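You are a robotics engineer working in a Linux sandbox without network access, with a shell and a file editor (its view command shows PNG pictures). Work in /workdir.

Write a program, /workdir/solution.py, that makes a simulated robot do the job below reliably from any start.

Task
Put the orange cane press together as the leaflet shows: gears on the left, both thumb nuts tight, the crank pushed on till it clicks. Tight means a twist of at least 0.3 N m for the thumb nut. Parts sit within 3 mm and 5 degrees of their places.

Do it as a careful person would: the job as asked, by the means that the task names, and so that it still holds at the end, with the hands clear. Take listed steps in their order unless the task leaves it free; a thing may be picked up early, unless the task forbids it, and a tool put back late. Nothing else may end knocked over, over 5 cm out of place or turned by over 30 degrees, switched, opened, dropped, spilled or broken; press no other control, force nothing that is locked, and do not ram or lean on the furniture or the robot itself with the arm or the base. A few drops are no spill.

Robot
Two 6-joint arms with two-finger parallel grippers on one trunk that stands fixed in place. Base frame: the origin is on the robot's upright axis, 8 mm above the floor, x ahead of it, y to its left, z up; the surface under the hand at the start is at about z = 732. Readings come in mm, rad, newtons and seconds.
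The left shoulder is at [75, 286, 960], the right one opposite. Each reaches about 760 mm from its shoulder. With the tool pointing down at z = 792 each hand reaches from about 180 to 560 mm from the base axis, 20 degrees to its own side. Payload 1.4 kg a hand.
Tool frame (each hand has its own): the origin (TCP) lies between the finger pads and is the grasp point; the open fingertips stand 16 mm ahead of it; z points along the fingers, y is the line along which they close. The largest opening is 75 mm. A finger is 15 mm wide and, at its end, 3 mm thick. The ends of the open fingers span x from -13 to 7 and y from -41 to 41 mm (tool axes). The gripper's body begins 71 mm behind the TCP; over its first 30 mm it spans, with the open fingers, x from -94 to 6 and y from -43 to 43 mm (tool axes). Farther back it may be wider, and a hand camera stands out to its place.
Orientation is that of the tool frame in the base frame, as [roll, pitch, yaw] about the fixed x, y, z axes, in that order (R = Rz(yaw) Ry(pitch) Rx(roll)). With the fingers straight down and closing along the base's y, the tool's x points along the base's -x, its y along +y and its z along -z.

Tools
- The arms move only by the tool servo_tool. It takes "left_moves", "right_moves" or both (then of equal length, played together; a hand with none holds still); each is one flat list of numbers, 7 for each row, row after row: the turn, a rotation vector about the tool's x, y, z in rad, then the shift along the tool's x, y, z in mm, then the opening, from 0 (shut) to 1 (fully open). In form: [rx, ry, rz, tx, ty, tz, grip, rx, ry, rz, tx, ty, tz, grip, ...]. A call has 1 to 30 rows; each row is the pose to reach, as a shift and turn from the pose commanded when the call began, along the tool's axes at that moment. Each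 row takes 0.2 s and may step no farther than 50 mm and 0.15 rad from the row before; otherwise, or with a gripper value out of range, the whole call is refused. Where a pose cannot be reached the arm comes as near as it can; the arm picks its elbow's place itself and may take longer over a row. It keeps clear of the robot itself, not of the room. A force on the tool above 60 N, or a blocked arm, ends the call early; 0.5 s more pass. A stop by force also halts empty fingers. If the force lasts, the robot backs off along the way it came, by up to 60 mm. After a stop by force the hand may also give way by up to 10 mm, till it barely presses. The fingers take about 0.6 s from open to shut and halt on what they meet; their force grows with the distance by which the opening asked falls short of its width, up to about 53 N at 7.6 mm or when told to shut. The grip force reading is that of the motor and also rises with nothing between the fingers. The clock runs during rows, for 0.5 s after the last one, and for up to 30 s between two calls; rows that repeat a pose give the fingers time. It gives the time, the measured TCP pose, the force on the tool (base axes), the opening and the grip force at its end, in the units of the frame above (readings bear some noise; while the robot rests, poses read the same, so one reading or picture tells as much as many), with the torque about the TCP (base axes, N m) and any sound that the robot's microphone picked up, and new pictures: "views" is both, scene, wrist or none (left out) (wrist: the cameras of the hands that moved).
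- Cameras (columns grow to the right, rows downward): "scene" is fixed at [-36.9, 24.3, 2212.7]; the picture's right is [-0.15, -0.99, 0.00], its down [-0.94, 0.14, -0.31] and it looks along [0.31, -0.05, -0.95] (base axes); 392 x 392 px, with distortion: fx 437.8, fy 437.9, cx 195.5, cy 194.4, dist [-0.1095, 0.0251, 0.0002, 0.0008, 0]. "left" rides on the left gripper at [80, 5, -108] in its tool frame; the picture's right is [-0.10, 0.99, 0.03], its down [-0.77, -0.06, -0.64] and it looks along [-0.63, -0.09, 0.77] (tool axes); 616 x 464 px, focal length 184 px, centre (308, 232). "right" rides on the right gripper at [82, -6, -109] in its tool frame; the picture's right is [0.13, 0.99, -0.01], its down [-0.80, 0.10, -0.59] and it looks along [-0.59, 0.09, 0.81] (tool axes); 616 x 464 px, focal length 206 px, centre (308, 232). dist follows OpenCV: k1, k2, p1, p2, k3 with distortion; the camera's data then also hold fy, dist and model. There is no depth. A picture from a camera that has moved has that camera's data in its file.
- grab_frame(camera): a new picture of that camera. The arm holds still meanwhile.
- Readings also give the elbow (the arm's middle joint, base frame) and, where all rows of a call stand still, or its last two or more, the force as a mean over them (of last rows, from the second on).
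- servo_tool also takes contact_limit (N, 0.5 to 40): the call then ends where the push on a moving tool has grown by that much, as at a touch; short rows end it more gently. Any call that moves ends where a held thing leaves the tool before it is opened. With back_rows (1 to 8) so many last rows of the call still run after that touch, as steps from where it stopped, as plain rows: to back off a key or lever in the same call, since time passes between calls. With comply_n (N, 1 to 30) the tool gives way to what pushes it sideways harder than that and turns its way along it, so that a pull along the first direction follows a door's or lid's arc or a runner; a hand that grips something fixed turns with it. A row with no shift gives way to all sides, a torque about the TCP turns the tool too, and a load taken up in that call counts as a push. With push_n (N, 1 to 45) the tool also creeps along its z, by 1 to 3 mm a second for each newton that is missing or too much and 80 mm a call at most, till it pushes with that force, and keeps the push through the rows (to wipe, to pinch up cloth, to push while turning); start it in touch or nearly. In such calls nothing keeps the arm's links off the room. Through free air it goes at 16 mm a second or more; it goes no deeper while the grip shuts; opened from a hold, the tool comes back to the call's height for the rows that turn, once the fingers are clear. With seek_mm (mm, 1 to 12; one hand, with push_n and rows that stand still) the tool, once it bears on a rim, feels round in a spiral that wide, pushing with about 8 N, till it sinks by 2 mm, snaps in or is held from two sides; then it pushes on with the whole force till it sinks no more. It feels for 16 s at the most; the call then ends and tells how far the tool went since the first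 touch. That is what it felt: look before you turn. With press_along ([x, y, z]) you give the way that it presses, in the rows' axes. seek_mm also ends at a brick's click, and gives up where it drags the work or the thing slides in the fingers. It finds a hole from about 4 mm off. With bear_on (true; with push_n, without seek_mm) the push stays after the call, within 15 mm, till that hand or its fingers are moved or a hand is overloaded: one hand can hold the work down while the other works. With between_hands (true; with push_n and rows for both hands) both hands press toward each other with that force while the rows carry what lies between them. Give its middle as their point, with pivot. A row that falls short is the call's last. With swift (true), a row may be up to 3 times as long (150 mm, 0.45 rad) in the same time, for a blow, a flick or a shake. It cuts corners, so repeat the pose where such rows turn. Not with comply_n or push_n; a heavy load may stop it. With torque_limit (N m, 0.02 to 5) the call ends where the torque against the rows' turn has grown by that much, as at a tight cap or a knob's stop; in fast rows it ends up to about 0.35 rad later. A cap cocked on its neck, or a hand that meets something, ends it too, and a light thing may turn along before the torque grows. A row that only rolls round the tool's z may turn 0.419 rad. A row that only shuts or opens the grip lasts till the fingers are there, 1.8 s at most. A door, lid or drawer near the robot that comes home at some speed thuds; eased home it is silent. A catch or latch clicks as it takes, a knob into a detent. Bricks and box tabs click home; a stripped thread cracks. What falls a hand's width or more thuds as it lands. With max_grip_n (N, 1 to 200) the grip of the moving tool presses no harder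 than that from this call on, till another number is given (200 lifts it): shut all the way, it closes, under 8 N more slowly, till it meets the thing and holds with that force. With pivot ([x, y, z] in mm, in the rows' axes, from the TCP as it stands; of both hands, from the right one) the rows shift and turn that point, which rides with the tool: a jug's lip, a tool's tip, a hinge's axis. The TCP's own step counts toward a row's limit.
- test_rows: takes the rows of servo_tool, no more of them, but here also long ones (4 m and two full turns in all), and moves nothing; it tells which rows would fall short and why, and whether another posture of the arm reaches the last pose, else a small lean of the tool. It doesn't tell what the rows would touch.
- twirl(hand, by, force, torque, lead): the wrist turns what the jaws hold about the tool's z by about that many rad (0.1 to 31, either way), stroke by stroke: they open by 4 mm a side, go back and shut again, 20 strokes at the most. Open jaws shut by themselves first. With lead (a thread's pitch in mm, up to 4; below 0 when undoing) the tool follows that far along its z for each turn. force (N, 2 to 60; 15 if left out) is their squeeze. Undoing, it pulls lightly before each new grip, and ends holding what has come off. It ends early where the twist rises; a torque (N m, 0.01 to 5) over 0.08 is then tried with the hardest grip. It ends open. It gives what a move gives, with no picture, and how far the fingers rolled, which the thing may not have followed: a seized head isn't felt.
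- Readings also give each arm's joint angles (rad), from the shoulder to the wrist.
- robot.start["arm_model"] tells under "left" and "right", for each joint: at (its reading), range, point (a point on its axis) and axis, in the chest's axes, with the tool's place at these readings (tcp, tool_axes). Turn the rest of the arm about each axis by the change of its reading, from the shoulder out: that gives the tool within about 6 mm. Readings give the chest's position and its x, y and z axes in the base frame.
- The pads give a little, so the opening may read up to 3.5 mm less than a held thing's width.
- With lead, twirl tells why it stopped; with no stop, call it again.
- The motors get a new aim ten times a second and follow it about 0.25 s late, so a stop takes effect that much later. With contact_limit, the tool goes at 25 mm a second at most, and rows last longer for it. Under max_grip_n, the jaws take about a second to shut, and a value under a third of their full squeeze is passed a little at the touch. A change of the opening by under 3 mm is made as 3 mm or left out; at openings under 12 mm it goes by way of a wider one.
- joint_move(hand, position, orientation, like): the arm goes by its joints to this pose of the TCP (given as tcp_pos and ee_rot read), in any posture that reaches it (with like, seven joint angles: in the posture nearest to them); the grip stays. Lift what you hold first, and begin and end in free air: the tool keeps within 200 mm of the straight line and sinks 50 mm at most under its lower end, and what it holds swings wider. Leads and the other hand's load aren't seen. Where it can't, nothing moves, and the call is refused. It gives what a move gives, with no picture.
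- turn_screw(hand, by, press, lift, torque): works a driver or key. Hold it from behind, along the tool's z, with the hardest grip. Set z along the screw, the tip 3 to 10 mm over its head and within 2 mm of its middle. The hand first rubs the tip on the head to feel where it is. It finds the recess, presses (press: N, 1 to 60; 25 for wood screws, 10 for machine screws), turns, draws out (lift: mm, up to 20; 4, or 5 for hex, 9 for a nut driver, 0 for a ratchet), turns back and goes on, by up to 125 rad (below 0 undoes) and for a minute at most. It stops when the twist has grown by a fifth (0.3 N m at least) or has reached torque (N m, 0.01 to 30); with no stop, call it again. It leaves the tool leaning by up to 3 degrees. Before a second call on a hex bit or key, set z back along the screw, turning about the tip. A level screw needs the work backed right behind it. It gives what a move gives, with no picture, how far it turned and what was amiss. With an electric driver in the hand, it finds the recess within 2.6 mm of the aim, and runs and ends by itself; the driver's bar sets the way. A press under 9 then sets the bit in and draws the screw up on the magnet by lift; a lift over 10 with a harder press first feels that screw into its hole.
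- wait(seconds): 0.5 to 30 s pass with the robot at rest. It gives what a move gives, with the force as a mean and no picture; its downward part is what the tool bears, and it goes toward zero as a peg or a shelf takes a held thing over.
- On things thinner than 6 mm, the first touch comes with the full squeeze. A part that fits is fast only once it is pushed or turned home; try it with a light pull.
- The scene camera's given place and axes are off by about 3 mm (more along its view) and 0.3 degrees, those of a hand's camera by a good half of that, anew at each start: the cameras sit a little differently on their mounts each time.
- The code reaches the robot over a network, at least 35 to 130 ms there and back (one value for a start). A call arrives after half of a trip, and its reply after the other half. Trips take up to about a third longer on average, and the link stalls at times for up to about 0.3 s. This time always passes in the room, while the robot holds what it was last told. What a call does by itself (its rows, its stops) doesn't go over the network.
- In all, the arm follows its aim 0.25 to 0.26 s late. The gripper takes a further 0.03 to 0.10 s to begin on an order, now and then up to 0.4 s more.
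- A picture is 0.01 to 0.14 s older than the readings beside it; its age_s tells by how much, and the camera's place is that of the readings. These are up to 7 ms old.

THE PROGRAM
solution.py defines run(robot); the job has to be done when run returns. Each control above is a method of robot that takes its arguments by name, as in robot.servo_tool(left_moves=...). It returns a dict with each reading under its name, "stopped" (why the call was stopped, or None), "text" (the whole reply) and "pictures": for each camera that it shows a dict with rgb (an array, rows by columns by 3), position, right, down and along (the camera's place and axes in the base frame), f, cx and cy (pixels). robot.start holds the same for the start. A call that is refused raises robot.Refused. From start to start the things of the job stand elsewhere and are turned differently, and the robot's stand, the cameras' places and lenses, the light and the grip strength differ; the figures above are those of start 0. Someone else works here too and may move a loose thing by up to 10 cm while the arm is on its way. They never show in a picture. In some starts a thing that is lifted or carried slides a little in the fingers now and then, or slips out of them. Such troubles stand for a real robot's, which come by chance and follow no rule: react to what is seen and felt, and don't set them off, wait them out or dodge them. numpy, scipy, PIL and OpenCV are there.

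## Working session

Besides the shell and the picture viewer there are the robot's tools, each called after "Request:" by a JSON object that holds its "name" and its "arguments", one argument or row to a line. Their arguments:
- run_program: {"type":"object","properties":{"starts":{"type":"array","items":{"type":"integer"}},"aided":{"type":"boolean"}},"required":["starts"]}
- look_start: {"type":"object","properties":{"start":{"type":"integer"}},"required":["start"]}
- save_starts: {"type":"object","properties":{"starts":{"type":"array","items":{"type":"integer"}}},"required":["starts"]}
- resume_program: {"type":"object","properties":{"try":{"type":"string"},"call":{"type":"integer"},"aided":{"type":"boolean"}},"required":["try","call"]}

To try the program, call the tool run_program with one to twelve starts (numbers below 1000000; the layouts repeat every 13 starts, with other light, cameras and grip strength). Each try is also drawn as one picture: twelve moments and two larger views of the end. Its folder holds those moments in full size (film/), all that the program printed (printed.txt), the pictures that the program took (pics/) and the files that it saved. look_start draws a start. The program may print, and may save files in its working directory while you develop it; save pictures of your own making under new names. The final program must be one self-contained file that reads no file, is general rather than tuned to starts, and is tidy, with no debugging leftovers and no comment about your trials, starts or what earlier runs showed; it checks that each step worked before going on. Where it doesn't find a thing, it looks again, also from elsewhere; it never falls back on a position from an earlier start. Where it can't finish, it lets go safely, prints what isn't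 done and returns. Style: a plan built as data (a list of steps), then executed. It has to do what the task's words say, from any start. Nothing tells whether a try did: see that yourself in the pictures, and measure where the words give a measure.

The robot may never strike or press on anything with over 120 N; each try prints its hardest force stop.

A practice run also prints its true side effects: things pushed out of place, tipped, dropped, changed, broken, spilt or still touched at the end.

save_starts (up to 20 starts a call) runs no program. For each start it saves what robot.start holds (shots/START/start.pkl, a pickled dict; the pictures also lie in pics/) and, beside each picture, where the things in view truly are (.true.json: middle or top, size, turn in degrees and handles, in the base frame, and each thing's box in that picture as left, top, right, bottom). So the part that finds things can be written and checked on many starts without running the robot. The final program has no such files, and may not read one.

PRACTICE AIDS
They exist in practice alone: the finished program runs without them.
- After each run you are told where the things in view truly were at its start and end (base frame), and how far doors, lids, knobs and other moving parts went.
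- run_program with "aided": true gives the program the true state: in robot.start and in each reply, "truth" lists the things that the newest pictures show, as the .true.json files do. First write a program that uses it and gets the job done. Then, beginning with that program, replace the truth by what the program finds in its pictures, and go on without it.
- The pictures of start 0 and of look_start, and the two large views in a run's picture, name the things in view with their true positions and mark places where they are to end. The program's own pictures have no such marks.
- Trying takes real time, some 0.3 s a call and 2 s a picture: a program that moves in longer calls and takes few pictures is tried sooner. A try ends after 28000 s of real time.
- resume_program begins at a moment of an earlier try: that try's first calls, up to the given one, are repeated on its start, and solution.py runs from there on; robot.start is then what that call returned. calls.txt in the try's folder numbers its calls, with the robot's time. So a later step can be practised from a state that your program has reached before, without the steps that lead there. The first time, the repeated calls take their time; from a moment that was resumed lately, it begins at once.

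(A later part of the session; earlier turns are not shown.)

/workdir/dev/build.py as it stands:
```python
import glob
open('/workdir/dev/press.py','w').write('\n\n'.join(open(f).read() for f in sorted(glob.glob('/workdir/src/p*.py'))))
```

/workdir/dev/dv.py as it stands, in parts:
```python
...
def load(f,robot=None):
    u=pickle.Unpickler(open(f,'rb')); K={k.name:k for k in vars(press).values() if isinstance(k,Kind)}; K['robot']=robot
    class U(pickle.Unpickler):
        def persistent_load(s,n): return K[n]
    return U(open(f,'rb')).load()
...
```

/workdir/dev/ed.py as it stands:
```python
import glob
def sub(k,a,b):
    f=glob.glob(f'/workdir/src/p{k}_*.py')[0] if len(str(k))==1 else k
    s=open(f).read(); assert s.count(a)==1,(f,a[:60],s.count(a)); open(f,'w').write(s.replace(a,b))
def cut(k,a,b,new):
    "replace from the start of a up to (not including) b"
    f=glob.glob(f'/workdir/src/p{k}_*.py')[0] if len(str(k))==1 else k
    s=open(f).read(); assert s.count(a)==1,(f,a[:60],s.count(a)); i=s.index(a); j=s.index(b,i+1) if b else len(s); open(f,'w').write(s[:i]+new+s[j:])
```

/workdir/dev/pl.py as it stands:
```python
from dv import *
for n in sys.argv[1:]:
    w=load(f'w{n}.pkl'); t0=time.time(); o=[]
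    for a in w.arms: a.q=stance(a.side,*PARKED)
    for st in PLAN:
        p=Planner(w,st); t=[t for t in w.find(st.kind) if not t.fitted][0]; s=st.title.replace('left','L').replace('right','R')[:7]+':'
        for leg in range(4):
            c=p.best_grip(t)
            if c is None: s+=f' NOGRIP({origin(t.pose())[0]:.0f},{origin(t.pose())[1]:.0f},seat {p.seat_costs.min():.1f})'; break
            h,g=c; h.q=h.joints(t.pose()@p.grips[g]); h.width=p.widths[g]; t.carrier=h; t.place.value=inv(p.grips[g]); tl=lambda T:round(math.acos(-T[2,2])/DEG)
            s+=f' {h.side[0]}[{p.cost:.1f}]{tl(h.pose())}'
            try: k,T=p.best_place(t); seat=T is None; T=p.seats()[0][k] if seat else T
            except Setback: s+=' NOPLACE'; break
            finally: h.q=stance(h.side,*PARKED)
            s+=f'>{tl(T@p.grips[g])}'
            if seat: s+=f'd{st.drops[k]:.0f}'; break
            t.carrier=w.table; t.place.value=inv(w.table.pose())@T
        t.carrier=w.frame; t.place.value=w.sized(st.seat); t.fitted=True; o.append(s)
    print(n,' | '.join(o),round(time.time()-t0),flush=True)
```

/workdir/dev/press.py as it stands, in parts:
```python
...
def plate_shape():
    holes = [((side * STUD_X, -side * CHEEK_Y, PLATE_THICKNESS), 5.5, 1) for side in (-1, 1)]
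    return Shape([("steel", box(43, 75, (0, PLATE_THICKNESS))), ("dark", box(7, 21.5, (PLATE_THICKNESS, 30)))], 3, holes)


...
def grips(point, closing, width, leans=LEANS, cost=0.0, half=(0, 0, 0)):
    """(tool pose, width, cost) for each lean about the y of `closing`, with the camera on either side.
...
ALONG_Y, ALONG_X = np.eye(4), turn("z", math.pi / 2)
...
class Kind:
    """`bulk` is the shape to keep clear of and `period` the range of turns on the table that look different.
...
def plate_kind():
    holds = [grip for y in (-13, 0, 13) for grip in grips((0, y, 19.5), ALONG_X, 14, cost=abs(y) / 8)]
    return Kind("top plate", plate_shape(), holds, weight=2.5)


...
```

Request:
{"name": "resume_program", "arguments": {
  "try": "028_start130",
  "call": 599,
  "aided": true
}}

```text
start 130: the program ran to its end; ended at 1418 s after 105 calls; force stops 0; side effects: the hand isn't clear of cp plate; picture: runs/030_start130/film.png
truly, at the start (base frame, mm): juice pan middle [321.0, -429.0, 743.0], turned 139.0 degrees; brass bearing middle [380.0, 180.0, 742.0], turned 132.0 degrees; brass bearing middle [427.0, 296.0, 742.0], turned -20.0 degrees; white bearing middle [366.0, 324.0, 754.0], turned -145.0 degrees; white bearing middle [362.0, -39.0, 754.0], turned 85.0 degrees; black bearing middle [561.0, 227.0, 748.0], turned 172.0 degrees; black bearing middle [480.0, -15.0, 748.0], turned 160.0 degrees; green gear roller middle [488.0, -415.0, 764.0], turned -178.0 degrees; blue gear roller middle [561.0, -434.0, 764.0], turned 180.0 degrees; top plate middle [637.0, -23.0, 746.0], turned 148.0 degrees; thumb nut middle [347.0, -131.0, 740.0], turned -89.0 degrees; thumb nut middle [291.0, -102.0, 740.0], turned 36.0 degrees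; press crank middle [333.0, 48.0, 743.0], turned 126.0 degrees
truly, at the end (base frame, mm): juice pan middle [457.0, -154.0, 755.0], turned -92.0 degrees; brass bearing middle [459.0, -98.0, 787.0], turned 88.0 degrees; brass bearing middle [455.0, -209.0, 787.0], turned -92.0 degrees; white bearing middle [454.0, -210.0, 819.0], turned -92.0 degrees; white bearing middle [459.0, -98.0, 819.0], turned 88.0 degrees; black bearing middle [454.0, -210.0, 858.0], turned 88.0 degrees; black bearing middle [459.0, -98.0, 858.0], turned 88.0 degrees; green gear roller middle [457.0, -146.0, 797.0], turned 178.0 degrees; blue gear roller middle [456.0, -163.0, 841.0], turned -2.0 degrees; top plate middle [457.0, -153.0, 890.0], turned 88.0 degrees; thumb nut middle [430.0, -97.0, 891.0], turned 157.0 degrees; thumb nut middle [482.0, -211.0, 891.0], turned 80.0 degrees; press crank middle [451.0, -277.0, 805.0], turned 177.0 degrees; roller rest middle [523.0, -424.0, 741.0], turned -95.0 degrees; press leaflet middle [768.0, -393.0, 865.0], turned -105.0 degrees
```

```bash
cd /workdir && cat runs/030*/log.txt | sed -E 's/ +/ /g'| cut -c1-260
```

```text
 [601] look_at_load 0.66 frame 0.72 moved [ 0.1 0. -0. 0.1 -0. 0.1] true [ 459.4 -155.1 729.4]
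 [601-609] settle 0.9 [-0.2 -0.4 0.3 -1.1 0.1 -0.7] F[-1. -0. -1.]
OFFSET [1.5 0. 0. ] [ 0.9 -13.6 0.3 -2.4 -0.2 0.5] left 13.7 F[-0.9 -3.1 2.2] M[ 0.09 -0.08 -0.09] w7.0
 [612] look_at_load 0.67 frame 0.70 moved [ 0. -0. -0.1 0. 0.1 -0. ] true [ 459.1 -154.6 728.8]
 [612-617] settle 0.6 [ 0.2 0.1 -0.1 0.7 0.3 0.2] F[-1. 1. -1.]
OFFSET [0. 0. 1.5] [-2. -4.1 1.1 0.2 0.1 2.5] left 3.8 F[-1.9 0.1 -3.1] M[-0.02 0.01 -0.04] w7.0
 [620] look_at_load 0.69 frame 0.72 moved [-0.1 0. 0. 0. 0.1 0. ] true [ 459.5 -154.3 728.5]
 [620-622] settle 0.7 [ 0.1 1.5 0.2 0.3 -0.4 0.5] F[ 1. 0. -0.]
OFFSET [-1.5 -0. -0. ] [ -0.9 -13.4 -0.1 -1.5 -0.9 1.4] left 13.5 F[-0.2 -3.6 2.1] M[ 0.14 -0.11 -0.08] w7.0
 [625] look_at_load 0.68 frame 0.72 moved [-0. -0. 0.2 0. -0.1 -0. ] true [ 459.9 -153.9 729.8]
 [625-631] settle 0.7 [-0. 0.7 0.3 -0.3 -0.8 0.2] F[-0. 0. -1.]
OFFSET [-0. -0. -1.5] [ -0.7 -14.9 -1.8 -2.3 -1.1 1.2] left 15.0 F[ 1. -2.9 1.2] M[ 0.05 -0.05 -0.15] w7.0
 [634] look_at_load 0.67 frame 0.76 moved [ 0. -0. -0.1 0. 0. -0. ] true [ 459.5 -154.1 729.3]
 [634-641] settle 0.5 [-0. 0.6 -0.1 0.6 0.2 -0.4] F[-0. 0. -1.]
OFFSET [3. 0. 0.] [ 1.9 -14.8 -0.5 -1.1 -0. 0.7] left 15.1 F[ 0. -3. -0.6] M[ 0.06 -0.04 -0.09] w7.0
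 [644] look_at_load 0.67 frame 0.70 moved [ 0. -0. 0.1 -0.1 -0.1 0. ] true [ 460.3 -154.3 729.1]
 [644-646] settle 0.7 [-0.1 1. 0. -0.3 -0. 0.9] F[ 1. 1. -1.]
OFFSET [0. 0. 3.] [ -1.3 -13.5 2.1 -2.2 -0.2 2. ] left 13.5 F[ 1.2 -3.2 -1.7] M[ 0.01 0.02 -0.08] w7.0
 [649] look_at_load 0.66 frame 0.73 moved [-0. -0. -0. -0. 0.1 -0.1] true [ 459.6 -153.5 729.1]
 [649-655] settle 0.7 [ 0. -0.4 0.3 -0.2 0.1 -0.6] F[-0. 1. -0.]
OFFSET [-3. -0. -0.] [ -3.9 -15.4 -0.3 -2.1 -0.1 0.4] left 15.5 F[ 1. -4.1 0.5] M[ 0.08 -0.06 -0.1 ] w7.0
 [658] look_at_load 0.66 frame 0.70 moved [ 0. -0. -0.1 0. 0. 0. ] true [ 459.8 -154. 730.3]
 [658-663] settle 0.7 [ 0.1 -0.7 0.2 0.8 0.3 -0.5] F[ 1. -0. -1.]
OFFSET [-0. -0. -3.] [ -1.2 -14.9 -3.5 -1.2 0.1 0.7] left 15.2 F[ 1.2 -2.7 0.5] M[ 0.08 -0.02 -0.07] w7.0
 [666] look_at_load 0.67 frame 0.73 moved [-0. -0. 0. -0. -0. 0.] true [ 459.2 -154.2 730.4]
 [666-666] settle 0.9 [ 0.3 -1.5 0.3 -0.2 -0.1 0.2] F[-2. 1. -1.]
OFFSET [0. 0. 0.] [-1.8 -5.1 0.9 -0. -0.3 2.3] left 4.8 F[-0.8 0.1 -1.2] M[-0.03 -0.01 -0.01] w7.0
3 dict_keys([]) True [-1.6 -0.2 1.4 0.7 -0.4 2.4] left -0.3 F[-1.8 -2.2 -1.9] M[-0.07 0.04 -0.07] w7.0 [ 1. 0. -1. -1. -2. 0.]
5 dict_keys([]) True [-0.9 2.1 1.9 1.1 -0.6 2.1] left -2.7 F[-1.3 -2.8 -3.6] M[-0.09 0.09 -0.24] w7.0 [ 2. 0. -1. -1. -4. 0.]
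8 dict_keys([]) True [-0.7 4.3 1.9 1.4 -0.6 1.9] left -5.0 F[-3.1 -7.3 -1.4] M[-0.27 0.01 -0.36] w7.0 [ 2. 0. -1. -2. -8. 1.]
12 dict_keys([]) True [-0.3 7.4 2.3 1.8 -0.4 1.7] left -8.2 F[ -3.3 -10.9 -2.5] M[-0.41 0. -0.41] w7.0 [ 3. 0. -1. -3. -12. 1.]
15 dict_keys([]) True [-0.4 9. 2.5 1.9 -0.4 1.7] left -9.9 F[ -2.2 -14.7 -0.8] M[-0.36 0.02 -0.5 ] w7.0 [ 4. 0. -2. -4. -15. 2.]
17 dict_keys([]) True [-0.8 9.9 2.6 2. -0.4 1.8] left -10.9 F[ -3.7 -16.5 -1.8] M[-0.4 0.01 -0.54] w7.0 [ 5. 0. -2. -4. -17. 2.]
19 dict_keys([]) True [-1.4 11.2 2.6 2.1 -0.3 2. ] left -12.3 F[ -3.7 -18.8 -1.9] M[-0.44 -0.05 -0.5 ] w7.0 [ 5. 0. -2. -5. -19. 2.]
 [675] !! heard: snap
21 dict_keys([]) True [-1.8 12.8 2.1 2.3 -0.2 2.1] left -13.9 F[ -4. -21.7 -0.7] M[-0.36 -0.03 -0.61] w7.0 [ 6. 0. -2. -5. -21. 2.]
24 dict_keys([]) True [-1.9 14. 2.5 2.5 -0.3 2.2] left -15.2 F[ -3.9 -24.5 -0.9] M[-0.41 -0.01 -0.68] w7.0 [ 7. 0. -2. -6. -24. 3.]
28 dict_keys(['push_n', 'press_along']) True [-2.5 16.1 2.8 2.6 -0.3 2.5] left -17.5 F[ -4.7 -28.3 0.8] M[-0.41 -0.07 -0.72] w7.0 [ 8. 0. -2. -7. -28. 3.]
32 dict_keys(['push_n', 'press_along']) False [-0.1 3.5 1.2 0.4 -0.4 1.1] left -3.9 F[-0.1 -0.8 0.2] M[-0.2 -0.05 -0.09] w7.0 [ 0. -0. 0. -0. -1. -0.]
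36 dict_keys(['push_n', 'press_along']) False [-1.9 3.1 1.2 -1.8 0.2 -0.4] left -3.6 F[-1.2 -1.5 -1.3] M[ 0.24 -0.03 -0.04] w7.0 [ 0. -0. -0. 0. -0. -0.]
40 dict_keys(['push_n', 'press_along']) False [-2.3 3. 1.3 -2.7 0.9 -1.1] left -3.8 F[ 0.9 -2.4 -1.2] M[ 0.42 -0.03 -0.06] w7.0 [ 0. -0. -0. 0. -0. 0.]
[([455.0, -159.0, 842.0], -179.0, 89), ([414.0, -271.0, 844.0], 178.0, 89)]
left -2.9 F[ 0.6 -1.7 0.2] M[ 0.37 -0.05 0.04] w7.0 [([455.0, -159.0, 842.0], -179.0, 89), ([414.0, -271.0, 844.0], 178.0, 89)]
0 dict_keys([]) True [-2. 2.2 1.5 -2.7 0.9 -1.3] left -2.9 F[-1.1 -2.1 -0.4] M[ 0.41 -0.03 0.04] w7.0 [ 0. -0. -0. -0. 0. -0.]
0 dict_keys([]) True [-2. 2.2 1.5 -2.7 0.9 -1.3] left -2.9 F[-0.8 -1.6 0.2] M[ 0.46 -0.03 0. ] w7.0 [-0. -0. -0. -0. -0. -0.]
-3 dict_keys([]) True [-1.3 -1.5 1.8 -2.7 0.9 -1.7] left 0.9 F[ 2. 2.4 -1.2] M[ 0.36 -0.01 0.04] w7.0 [-1. -1. 1. 0. 3. -1.]
-5 dict_keys([]) True [-1.1 -6. 1.4 -2.7 0.9 -2.2] left 5.5 F[ 2.4 4.3 -1.2] M[ 0.39 -0.02 0.1 ] w7.0 [-1. -1. 1. 1. 5. -1.]
-7 dict_keys([]) True [-0.6 -7.5 1.2 -2.5 0.8 -2.3] left 7.1 F[ 2.3 5.8 -0.3] M[ 0.34 -0.07 0.22] w7.0 [-2. -1. 1. 1. 7. -1.]
0 dict_keys([]) True [-1.3 -3.9 0.5 -2.1 0.8 -2. ] left 3.4 F[-0.4 -0.6 -1.5] M[ 0.28 -0.09 0.05] w7.0 [-0. -0. -0. 0. 0. -0.]
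0 dict_keys([]) True [-1.4 -2.7 0.8 -2. 0.8 -1.8] left 2.2 F[ 1.2 0.1 -1.1] M[ 0.25 -0.01 0. ] w7.0 [-0. -0. -0. -0. 0. 0.]
[([456.0, -163.0, 842.0], 178.0, 90), ([414.0, -275.0, 842.0], 177.0, 90)]
[([456.0, -163.0, 841.0], -2.0, 90), ([449.0, -277.0, 805.0], 178.0, 90)]
[([456.0, -163.0, 841.0], -2.0, 90), ([451.0, -277.0, 805.0], 177.0, 90)]
[([456.0, -163.0, 841.0], -2.0, 90), ([451.0, -277.0, 805.0], 177.0, 90)]
[([456.0, -163.0, 841.0], -2.0, 90), ([451.0, -277.0, 805.0], 177.0, 90)]
[([456.0, -163.0, 841.0], -2.0, 90), ([451.0, -277.0, 805.0], 177.0, 90)]
END 704 1418.1 3.85760212
```

```bash
cd /workdir && python3 - <<'E'
import json,glob,collections
C=collections.defaultdict(collections.Counter)
for d in glob.glob('shots/*'):
    seen={}
    for f in glob.glob(d+'/**/*.true.json',recursive=True):
        j=json.load(open(f)); j=j if isinstance(j,list) else j.get('things',j)
        for x in j: seen[(x['name'],tuple(x.get('centre',[0])))]=x
    for (n,_),x in seen.items(): C[n][(x.get('tilt'),round((x['foot_top_z'][1]-x['foot_top_z'][0])/4)*4 if 'foot_top_z' in x else 0)]+=1
for n in C: print(n,dict(C[n]))
E
dev/lg 020 | grep -E 'check_seat|depth|left -?[0-9]|:'; cd dev; (python3 pl.py 0 1 2 3 4 5 > a.txt &  python3 pl.py 6 7 8 9 10 12 > b.txt; wait; cat a.txt b.txt)
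```

```text
juice pan {(0, 24): 31}
brass bearing {(0, 20): 35, (0, 24): 26}
white bearing {(0, 44): 35, (0, 48): 26}
black bearing {(0, 32): 48, (0, 36): 14}
green gear roller {(90, 48): 24, (90, 52): 7}
blue gear roller {(90, 52): 8, (90, 48): 23}
top plate {(0, 28): 18, (0, 32): 13}
thumb nut {(0, 16): 62}
press crank {(90, 24): 31}
roller rest {(0, 16): 20, (0, 20): 5}
press leaflet {(0, 264): 21}
 left 3.8635093313272293 2
 [53] check_seat 0.65 frame 0.72 moved [-0.2 0.1 -0.3 0.7 1.2 0.8]
 left 49.75092102564635 48
 [75] check_seat 0.67 frame -1.00 moved [0 0.4 0.1 -0.4 -0.4 -0.2]
 left 14.388432925007976 16
 [104] check_seat 0.61 frame 0.74 moved [0.7 0.1 0.4 0.2 0.5 1.4]
 left -0.06149535320173527 1
 [124] check_seat 0.46 frame 0.74 moved [1.1 0.4 -0.2 -0.3 -0.3 2.1]
 left 6.508676263523938 8
 [150] check_seat 0.51 frame -1.00 moved [-0.7 -0.1 0.1 -0.2 0.6 -0.5]
 left 3.557518880265974 8
 [187] check_seat 0.77 frame 0.71 moved [0 -0.4 0.5 0 0 0.5]
 left 2.129643524801537 1
 [207] check_seat 0.58 frame 0.66 moved [0.7 0.3 -0.2 -1 -1.7 -0.1]
 left 12.993310829152819 14
 [249] check_seat 0.72 frame 0.74 moved [0.2 0.5 0 -0.9 -0.1 0.2]
 left 12.351278264419463 14
 [291] check_seat 0.74 frame 0.78 moved [0.1 0.3 0.3 0.2 -0.4 -0.2]
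top plate: the top plate did not find its way in
top plate: the top plate did not find its way in
 left 2.712360584845044 0
 [447] check_seat 0.70 frame 0.54 moved [0.3 -0.1 -0.2 -0.6 -0.6 -0.1]
0 juice p: r[4.2]0>25d2 | L brass: r[4.6]25>25d48 | R brass: r[6.9]50>50d16 | green g: r[3.5]30>33d1 | L white: r[2.5]25>25d8 | R white: l[7.2]5>5 r[1.9]15>15d8 | blue ge: r[2.5]25>20d5 | L black: l[8.0]35>35d14 | R black: l[8.2]10>10 r[2.6]0>0d14 | top pla: l[7.4]50>50d0 | L thumb: r[1.6]0>0d8 | R thumb: r[1.6]0>0d8 | crank: r[3.1]15>15d0 28
1 juice p: r[8.7]50>54d2 | L brass: r[4.3]20>20d48 | R brass: r[4.3]35>35d24 | green g: r[3.1]30>33d1 | L white: r[2.3]15>15d8 | R white: r[2.1]15>15d8 | blue ge: r[2.4]25>20d5 | L black: l[8.7]40>40d14 | R black: l[7.9]15>15 r[2.8]15>15d14 | top pla: r[3.5]5>5d0 | L thumb: l[2.7]30>30d8 | R thumb: r[2.8]30>30d8 | crank: r[3.0]23>23d0 25
2 juice p: r[2.8]0>25d2 | L brass: l[6.3]40>40d48 | R brass: r[3.3]25>25d32 | green g: r[2.7]30>33d1 | L white: l[4.9]45>45d16 | R white: l[7.6]15>15 r[2.1]20>20d8 | blue ge: r[2.3]25>25d1 | L black: r[3.8]15>15d14 | R black: l[8.0]20>20 r[2.6]10>10d14 | top pla: NOGRIP(670,-71,seat 0.3) | L thumb: r[2.6]30>30d8 | R thumb: r[2.4]30>30d8 | crank: l[7.5]8>8 r[2.8]22>22d0 23
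3 juice p: r[3.8]30>38d2 | L brass: l[4.9]30>30d48 | R brass: l[13.2]45>45 r[3.1]25>25d24 | green g: r[8.2]10>10 r[2.5]30>33d1 | L white: l[3.1]30>30d8 | R white: l[7.4]0>0 r[2.2]20>20d8 | blue ge: r[3.1]15>15d5 | L black: l[6.0]30>30d14 | R black: l[8.6]55>55d14 | top pla: l[6.8]50>50d0 | L thumb: r[1.8]10>10d8 | R thumb: r[2.5]30>30d8 | crank: l[7.7]7>8 r[3.4]15>15d0 26
4 juice p: l[4.5]30>38d2 | L brass: l[2.5]0>0d16 | R brass: l[3.7]15>15d32 | green g: r[2.9]30>33d5 | L white: l[9.2]15>15 l[2.2]5>5d8 | R white: l[2.1]15>15d8 | blue ge: r[2.2]25>20d1 | L black: l[4.1]0>0d14 | R black: l[2.8]15>15d14 | top pla: l[5.4]5>5d0 | L thumb: l[1.8]10>10d8 | R thumb: l[1.9]10>10d8 | crank: r[8.1]8>7d0 29
5 juice p: l[3.1]0>25d2 | L brass: l[5.6]35>35d48 | R brass: r[3.4]25>25d32 | green g: r[8.1]10>10 r[2.5]30>33d1 | L white: l[4.3]40>40d16 | R white: l[4.7]45>45d8 | blue ge: r[7.6]18>18 r[1.5]20>25d1 | L black: l[4.1]20>20d14 | R black: r[3.7]30>30d14 | top pla: NOGRIP(634,135,seat 0.5) | L thumb: l[1.7]20>20d8 | R thumb: r[2.0]20>20d8 | crank: r[2.6]23>22d0 26
6 juice p: r[3.1]0>25d2 | L brass: r[5.1]20>20d48 | R brass: r[5.4]40>40d32 | green g: r[9.1]42>57d1 | L white: l[7.6]10>10 r[2.7]25>25d16 | R white: l[9.7]20>20 r[2.7]30>30d8 | blue ge: r[11.5]48>42d1 | L black: r[5.5]35>35d14 | R black: r[3.3]30>30d14 | top pla: l[5.6]40>40d0 | L thumb: l[1.8]20>20d8 | R thumb: r[3.3]40>40d8 | crank: r[3.1]22>22d0 23Traceback (most recent call last):
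  File "/workdir/dev/pl.py", line 11, in <module>
    s+=f' {h.side[0]}[{p.cost:.1f}]{tl(h.pose())}'
                                    ~~^^^^^^^^^^
  File "/workdir/dev/pl.py", line 10, in <lambda>
    h,g=c; h.q=h.joints(t.pose()@p.grips[g]); h.width=p.widths[g]; t.carrier=h; t.place.value=inv(p.grips[g]); tl=lambda T:round(math.acos(-T[2,2])/DEG)
                                                                                                                                 ~~~~~~~~~^^^^^^^^^
ValueError: math domain error
```

```bash
cd /workdir/dev && python3 - <<'E'
from ed import *
sub(4,'''    return Kind("top plate", plate_shape(), holds, weight=2.5)''','''    return Kind("top plate", plate_shape(), holds + grips((0, 0, 20.5), ALONG_Y, 43, cost=1.0), weight=2.0)''')
sub('/workdir/dev/pl.py','math.acos(-T[2,2])','math.acos(min(1,-T[2,2]))')
E
python3 build.py; (python3 pl.py 2 5 7 8 > a.txt &  python3 pl.py 9 10 12 0 > b.txt; wait; cat a.txt b.txt); python3 - <<'E'
import json,glob,numpy as np
for d in sorted(glob.glob('/workdir/shots/*'),key=lambda d:(int(d.split('/')[-1])%13,d)):
    seen={}
    for f in glob.glob(d+'/**/*.true.json',recursive=True):
        j=json.load(open(f)); j=j if isinstance(j,list) else j.get('things',j)
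        for x in j: seen[(x['name'],tuple(x.get('centre',[0])))]=x
    n=int(d.split('/')[-1]); o=[]
    for (nm,c),x in seen.items():
        r=np.hypot(c[0]-60,abs(c[1])-300)
        if r>590 and 'leaf' not in nm and 'rest' not in nm: o.append(f"{nm[:7]}({c[0]:.0f},{c[1]:.0f}) r{r:.0f} y{x['yaw']:.0f}")
    print(n%13,n,o)
E
```

```text
2 juice p: r[2.8]0>25d2 | L brass: l[6.3]40>40d48 | R brass: r[3.3]25>25d32 | green g: r[2.7]30>33d1 | L white: l[4.9]45>45d16 | R white: l[7.6]15>15 r[2.1]20>20d8 | blue ge: r[2.3]25>25d1 | L black: r[3.8]15>15d14 | R black: l[8.0]20>20 r[2.6]10>10d14 | top pla: NOGRIP(670,-71,seat 0.3) | L thumb: r[2.6]30>30d8 | R thumb: r[2.4]30>30d8 | crank: l[7.5]8>8 r[2.8]22>22d0 26
5 juice p: l[3.1]0>25d2 | L brass: l[5.6]35>35d48 | R brass: r[3.4]25>25d32 | green g: r[8.1]10>10 r[2.5]30>33d1 | L white: l[4.3]40>40d16 | R white: l[4.7]45>45d8 | blue ge: r[7.6]18>18 r[1.5]20>25d1 | L black: l[4.1]20>20d14 | R black: r[3.7]30>30d14 | top pla: l[4.4]35>35d0 | L thumb: l[1.7]20>20d8 | R thumb: r[2.0]20>20d8 | crank: r[2.6]23>22d0 26
7 juice p: l[4.7]30>38d2 | L brass: r[3.2]10>10d16 | R brass: r[6.2]35>35d24 | green g: r[8.1]10>10 r[2.7]33>33d5 | L white: r[9.2]5>5 r[2.3]15>15d8 | R white: l[6.9]5>5 r[2.1]0>0d8 | blue ge: r[3.2]15>15d5 | L black: l[8.1]30>30d14 | R black: r[5.8]45>45d14 | top pla: r[5.0]5>5d0 | L thumb: r[1.6]0>0d8 | R thumb: r[1.7]0>0d8 | crank: r[3.2]15>15d0 30
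8 juice p: l[3.7]30>38d2 | L brass: l[2.7]10>10d16 | R brass: l[3.2]25>25d24 | green g: r[8.1]0>0 r[2.6]30>33d1 | L white: l[8.5]15>15 l[2.2]15>15d8 | R white: l[2.4]25>25d8 | blue ge: r[2.2]10>18d1 | L black: l[3.8]5>5d14 | R black: l[3.8]35>35d14 | top pla: l[4.6]30>30d0 | L thumb: l[1.7]0>0d8 | R thumb: r[1.8]10>10d8 | crank: r[4.2]7>7d0 31
9 juice p: l[4.1]30>38d2 | L brass: l[5.2]30>30d48 | R brass: r[3.1]25>25d24 | green g: r[2.9]30>33d1 | L white: l[3.6]35>35d8 | R white: l[7.0]5>5 r[2.2]20>20d8 | blue ge: r[2.6]25>25d1 | L black: l[6.6]30>30d14 | R black: r[7.6]50>50d14 | top pla: NOGRIP(668,41,seat 0.4) | L thumb: r[1.9]10>10d8 | R thumb: l[5.5]50>50d8 | crank: r[2.8]23>23d0 24
10 juice p: r[4.6]30>38d2 | L brass: r[4.2]15>15d40 | R brass: r[3.2]25>25d24 | green g: r[3.4]30>33d5 | L white: r[2.6]25>25d8 | R white: l[7.0]15>15 r[2.2]15>15d8 | blue ge: r[2.7]18>18d1 | L black: l[9.9]5>5 r[5.2]15>15d14 | R black: l[7.7]5>5 r[2.9]20>20d14 | top pla: r[4.6]25>25d0 | L thumb: r[3.7]30>30d8 | R thumb: r[2.9]30>30d8 | crank: l[9.3]30>30 r[3.3]15>15d0 26
12 juice p: r[3.0]0>25d2 | L brass: r[4.2]15>15d24 | R brass: r[3.5]30>30d32 | green g: r[2.7]30>33d1 | L white: r[3.1]15>15d16 | R white: r[2.3]25>25d8 | blue ge: r[2.0]25>20d1 | L black: l[4.5]25>25d14 | R black: r[6.0]45>45d14 | top pla: NOGRIP(705,-16,seat 0.3) | L thumb: r[1.6]10>10d8 | R thumb: l[5.3]50>50d8 | crank: r[2.7]22>22d0 26
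0 juice p: r[4.2]0>25d2 | L brass: r[4.6]25>25d48 | R brass: r[6.9]50>50d16 | green g: r[3.5]30>33d1 | L white: r[2.5]25>25d8 | R white: l[7.2]5>5 r[1.9]15>15d8 | blue ge: r[2.5]25>20d5 | L black: l[8.0]35>35d14 | R black: l[8.2]10>10 r[2.6]0>0d14 | top pla: r[6.4]40>40d0 | L thumb: r[1.6]0>0d8 | R thumb: r[1.6]0>0d8 | crank: r[3.1]15>15d0 27
0 0 ['top pla(637,-24) r640 y148']
0 13 ['top pla(637,-24) r640 y148']
0 26 ['top pla(637,-24) r640 y148']
1 1 ['juice p(687,-39) r679 y59']
1 14 ['juice p(687,-39) r679 y59']
1 27 ['juice p(687,-39) r679 y59']
2 15 ['top pla(672,-69) r654 y17']
2 2 ['top pla(672,-68) r654 y17']
2 28 ['top pla(672,-69) r654 y17']
3 3 ['brass b(683,176) r635 y147']
4 108 []
4 17 []
4 30 []
4 4 []
4 43 []
4 56 []
4 69 []
4 82 []
4 95 []
5 5 ['white b(711,255) r653 y-74', 'top pla(636,133) r600 y65']
6 6 ['green g(672,-203) r620 y-48', 'blue ge(733,-167) r686 y-50']
7 7 []
8 21 ['top pla(647,164) r603 y-32']
8 34 ['top pla(647,164) r603 y-32']
8 47 ['top pla(647,164) r603 y-32']
8 60 ['top pla(647,164) r603 y-32']
8 8 ['top pla(647,164) r603 y-32']
9 9 ['top pla(676,46) r666 y104']
10 10 ['press c(651,202) r599 y1']
11 11 ['top pla(648,114) r617 y-113']
12 12 ['top pla(709,-6) r712 y166']
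```

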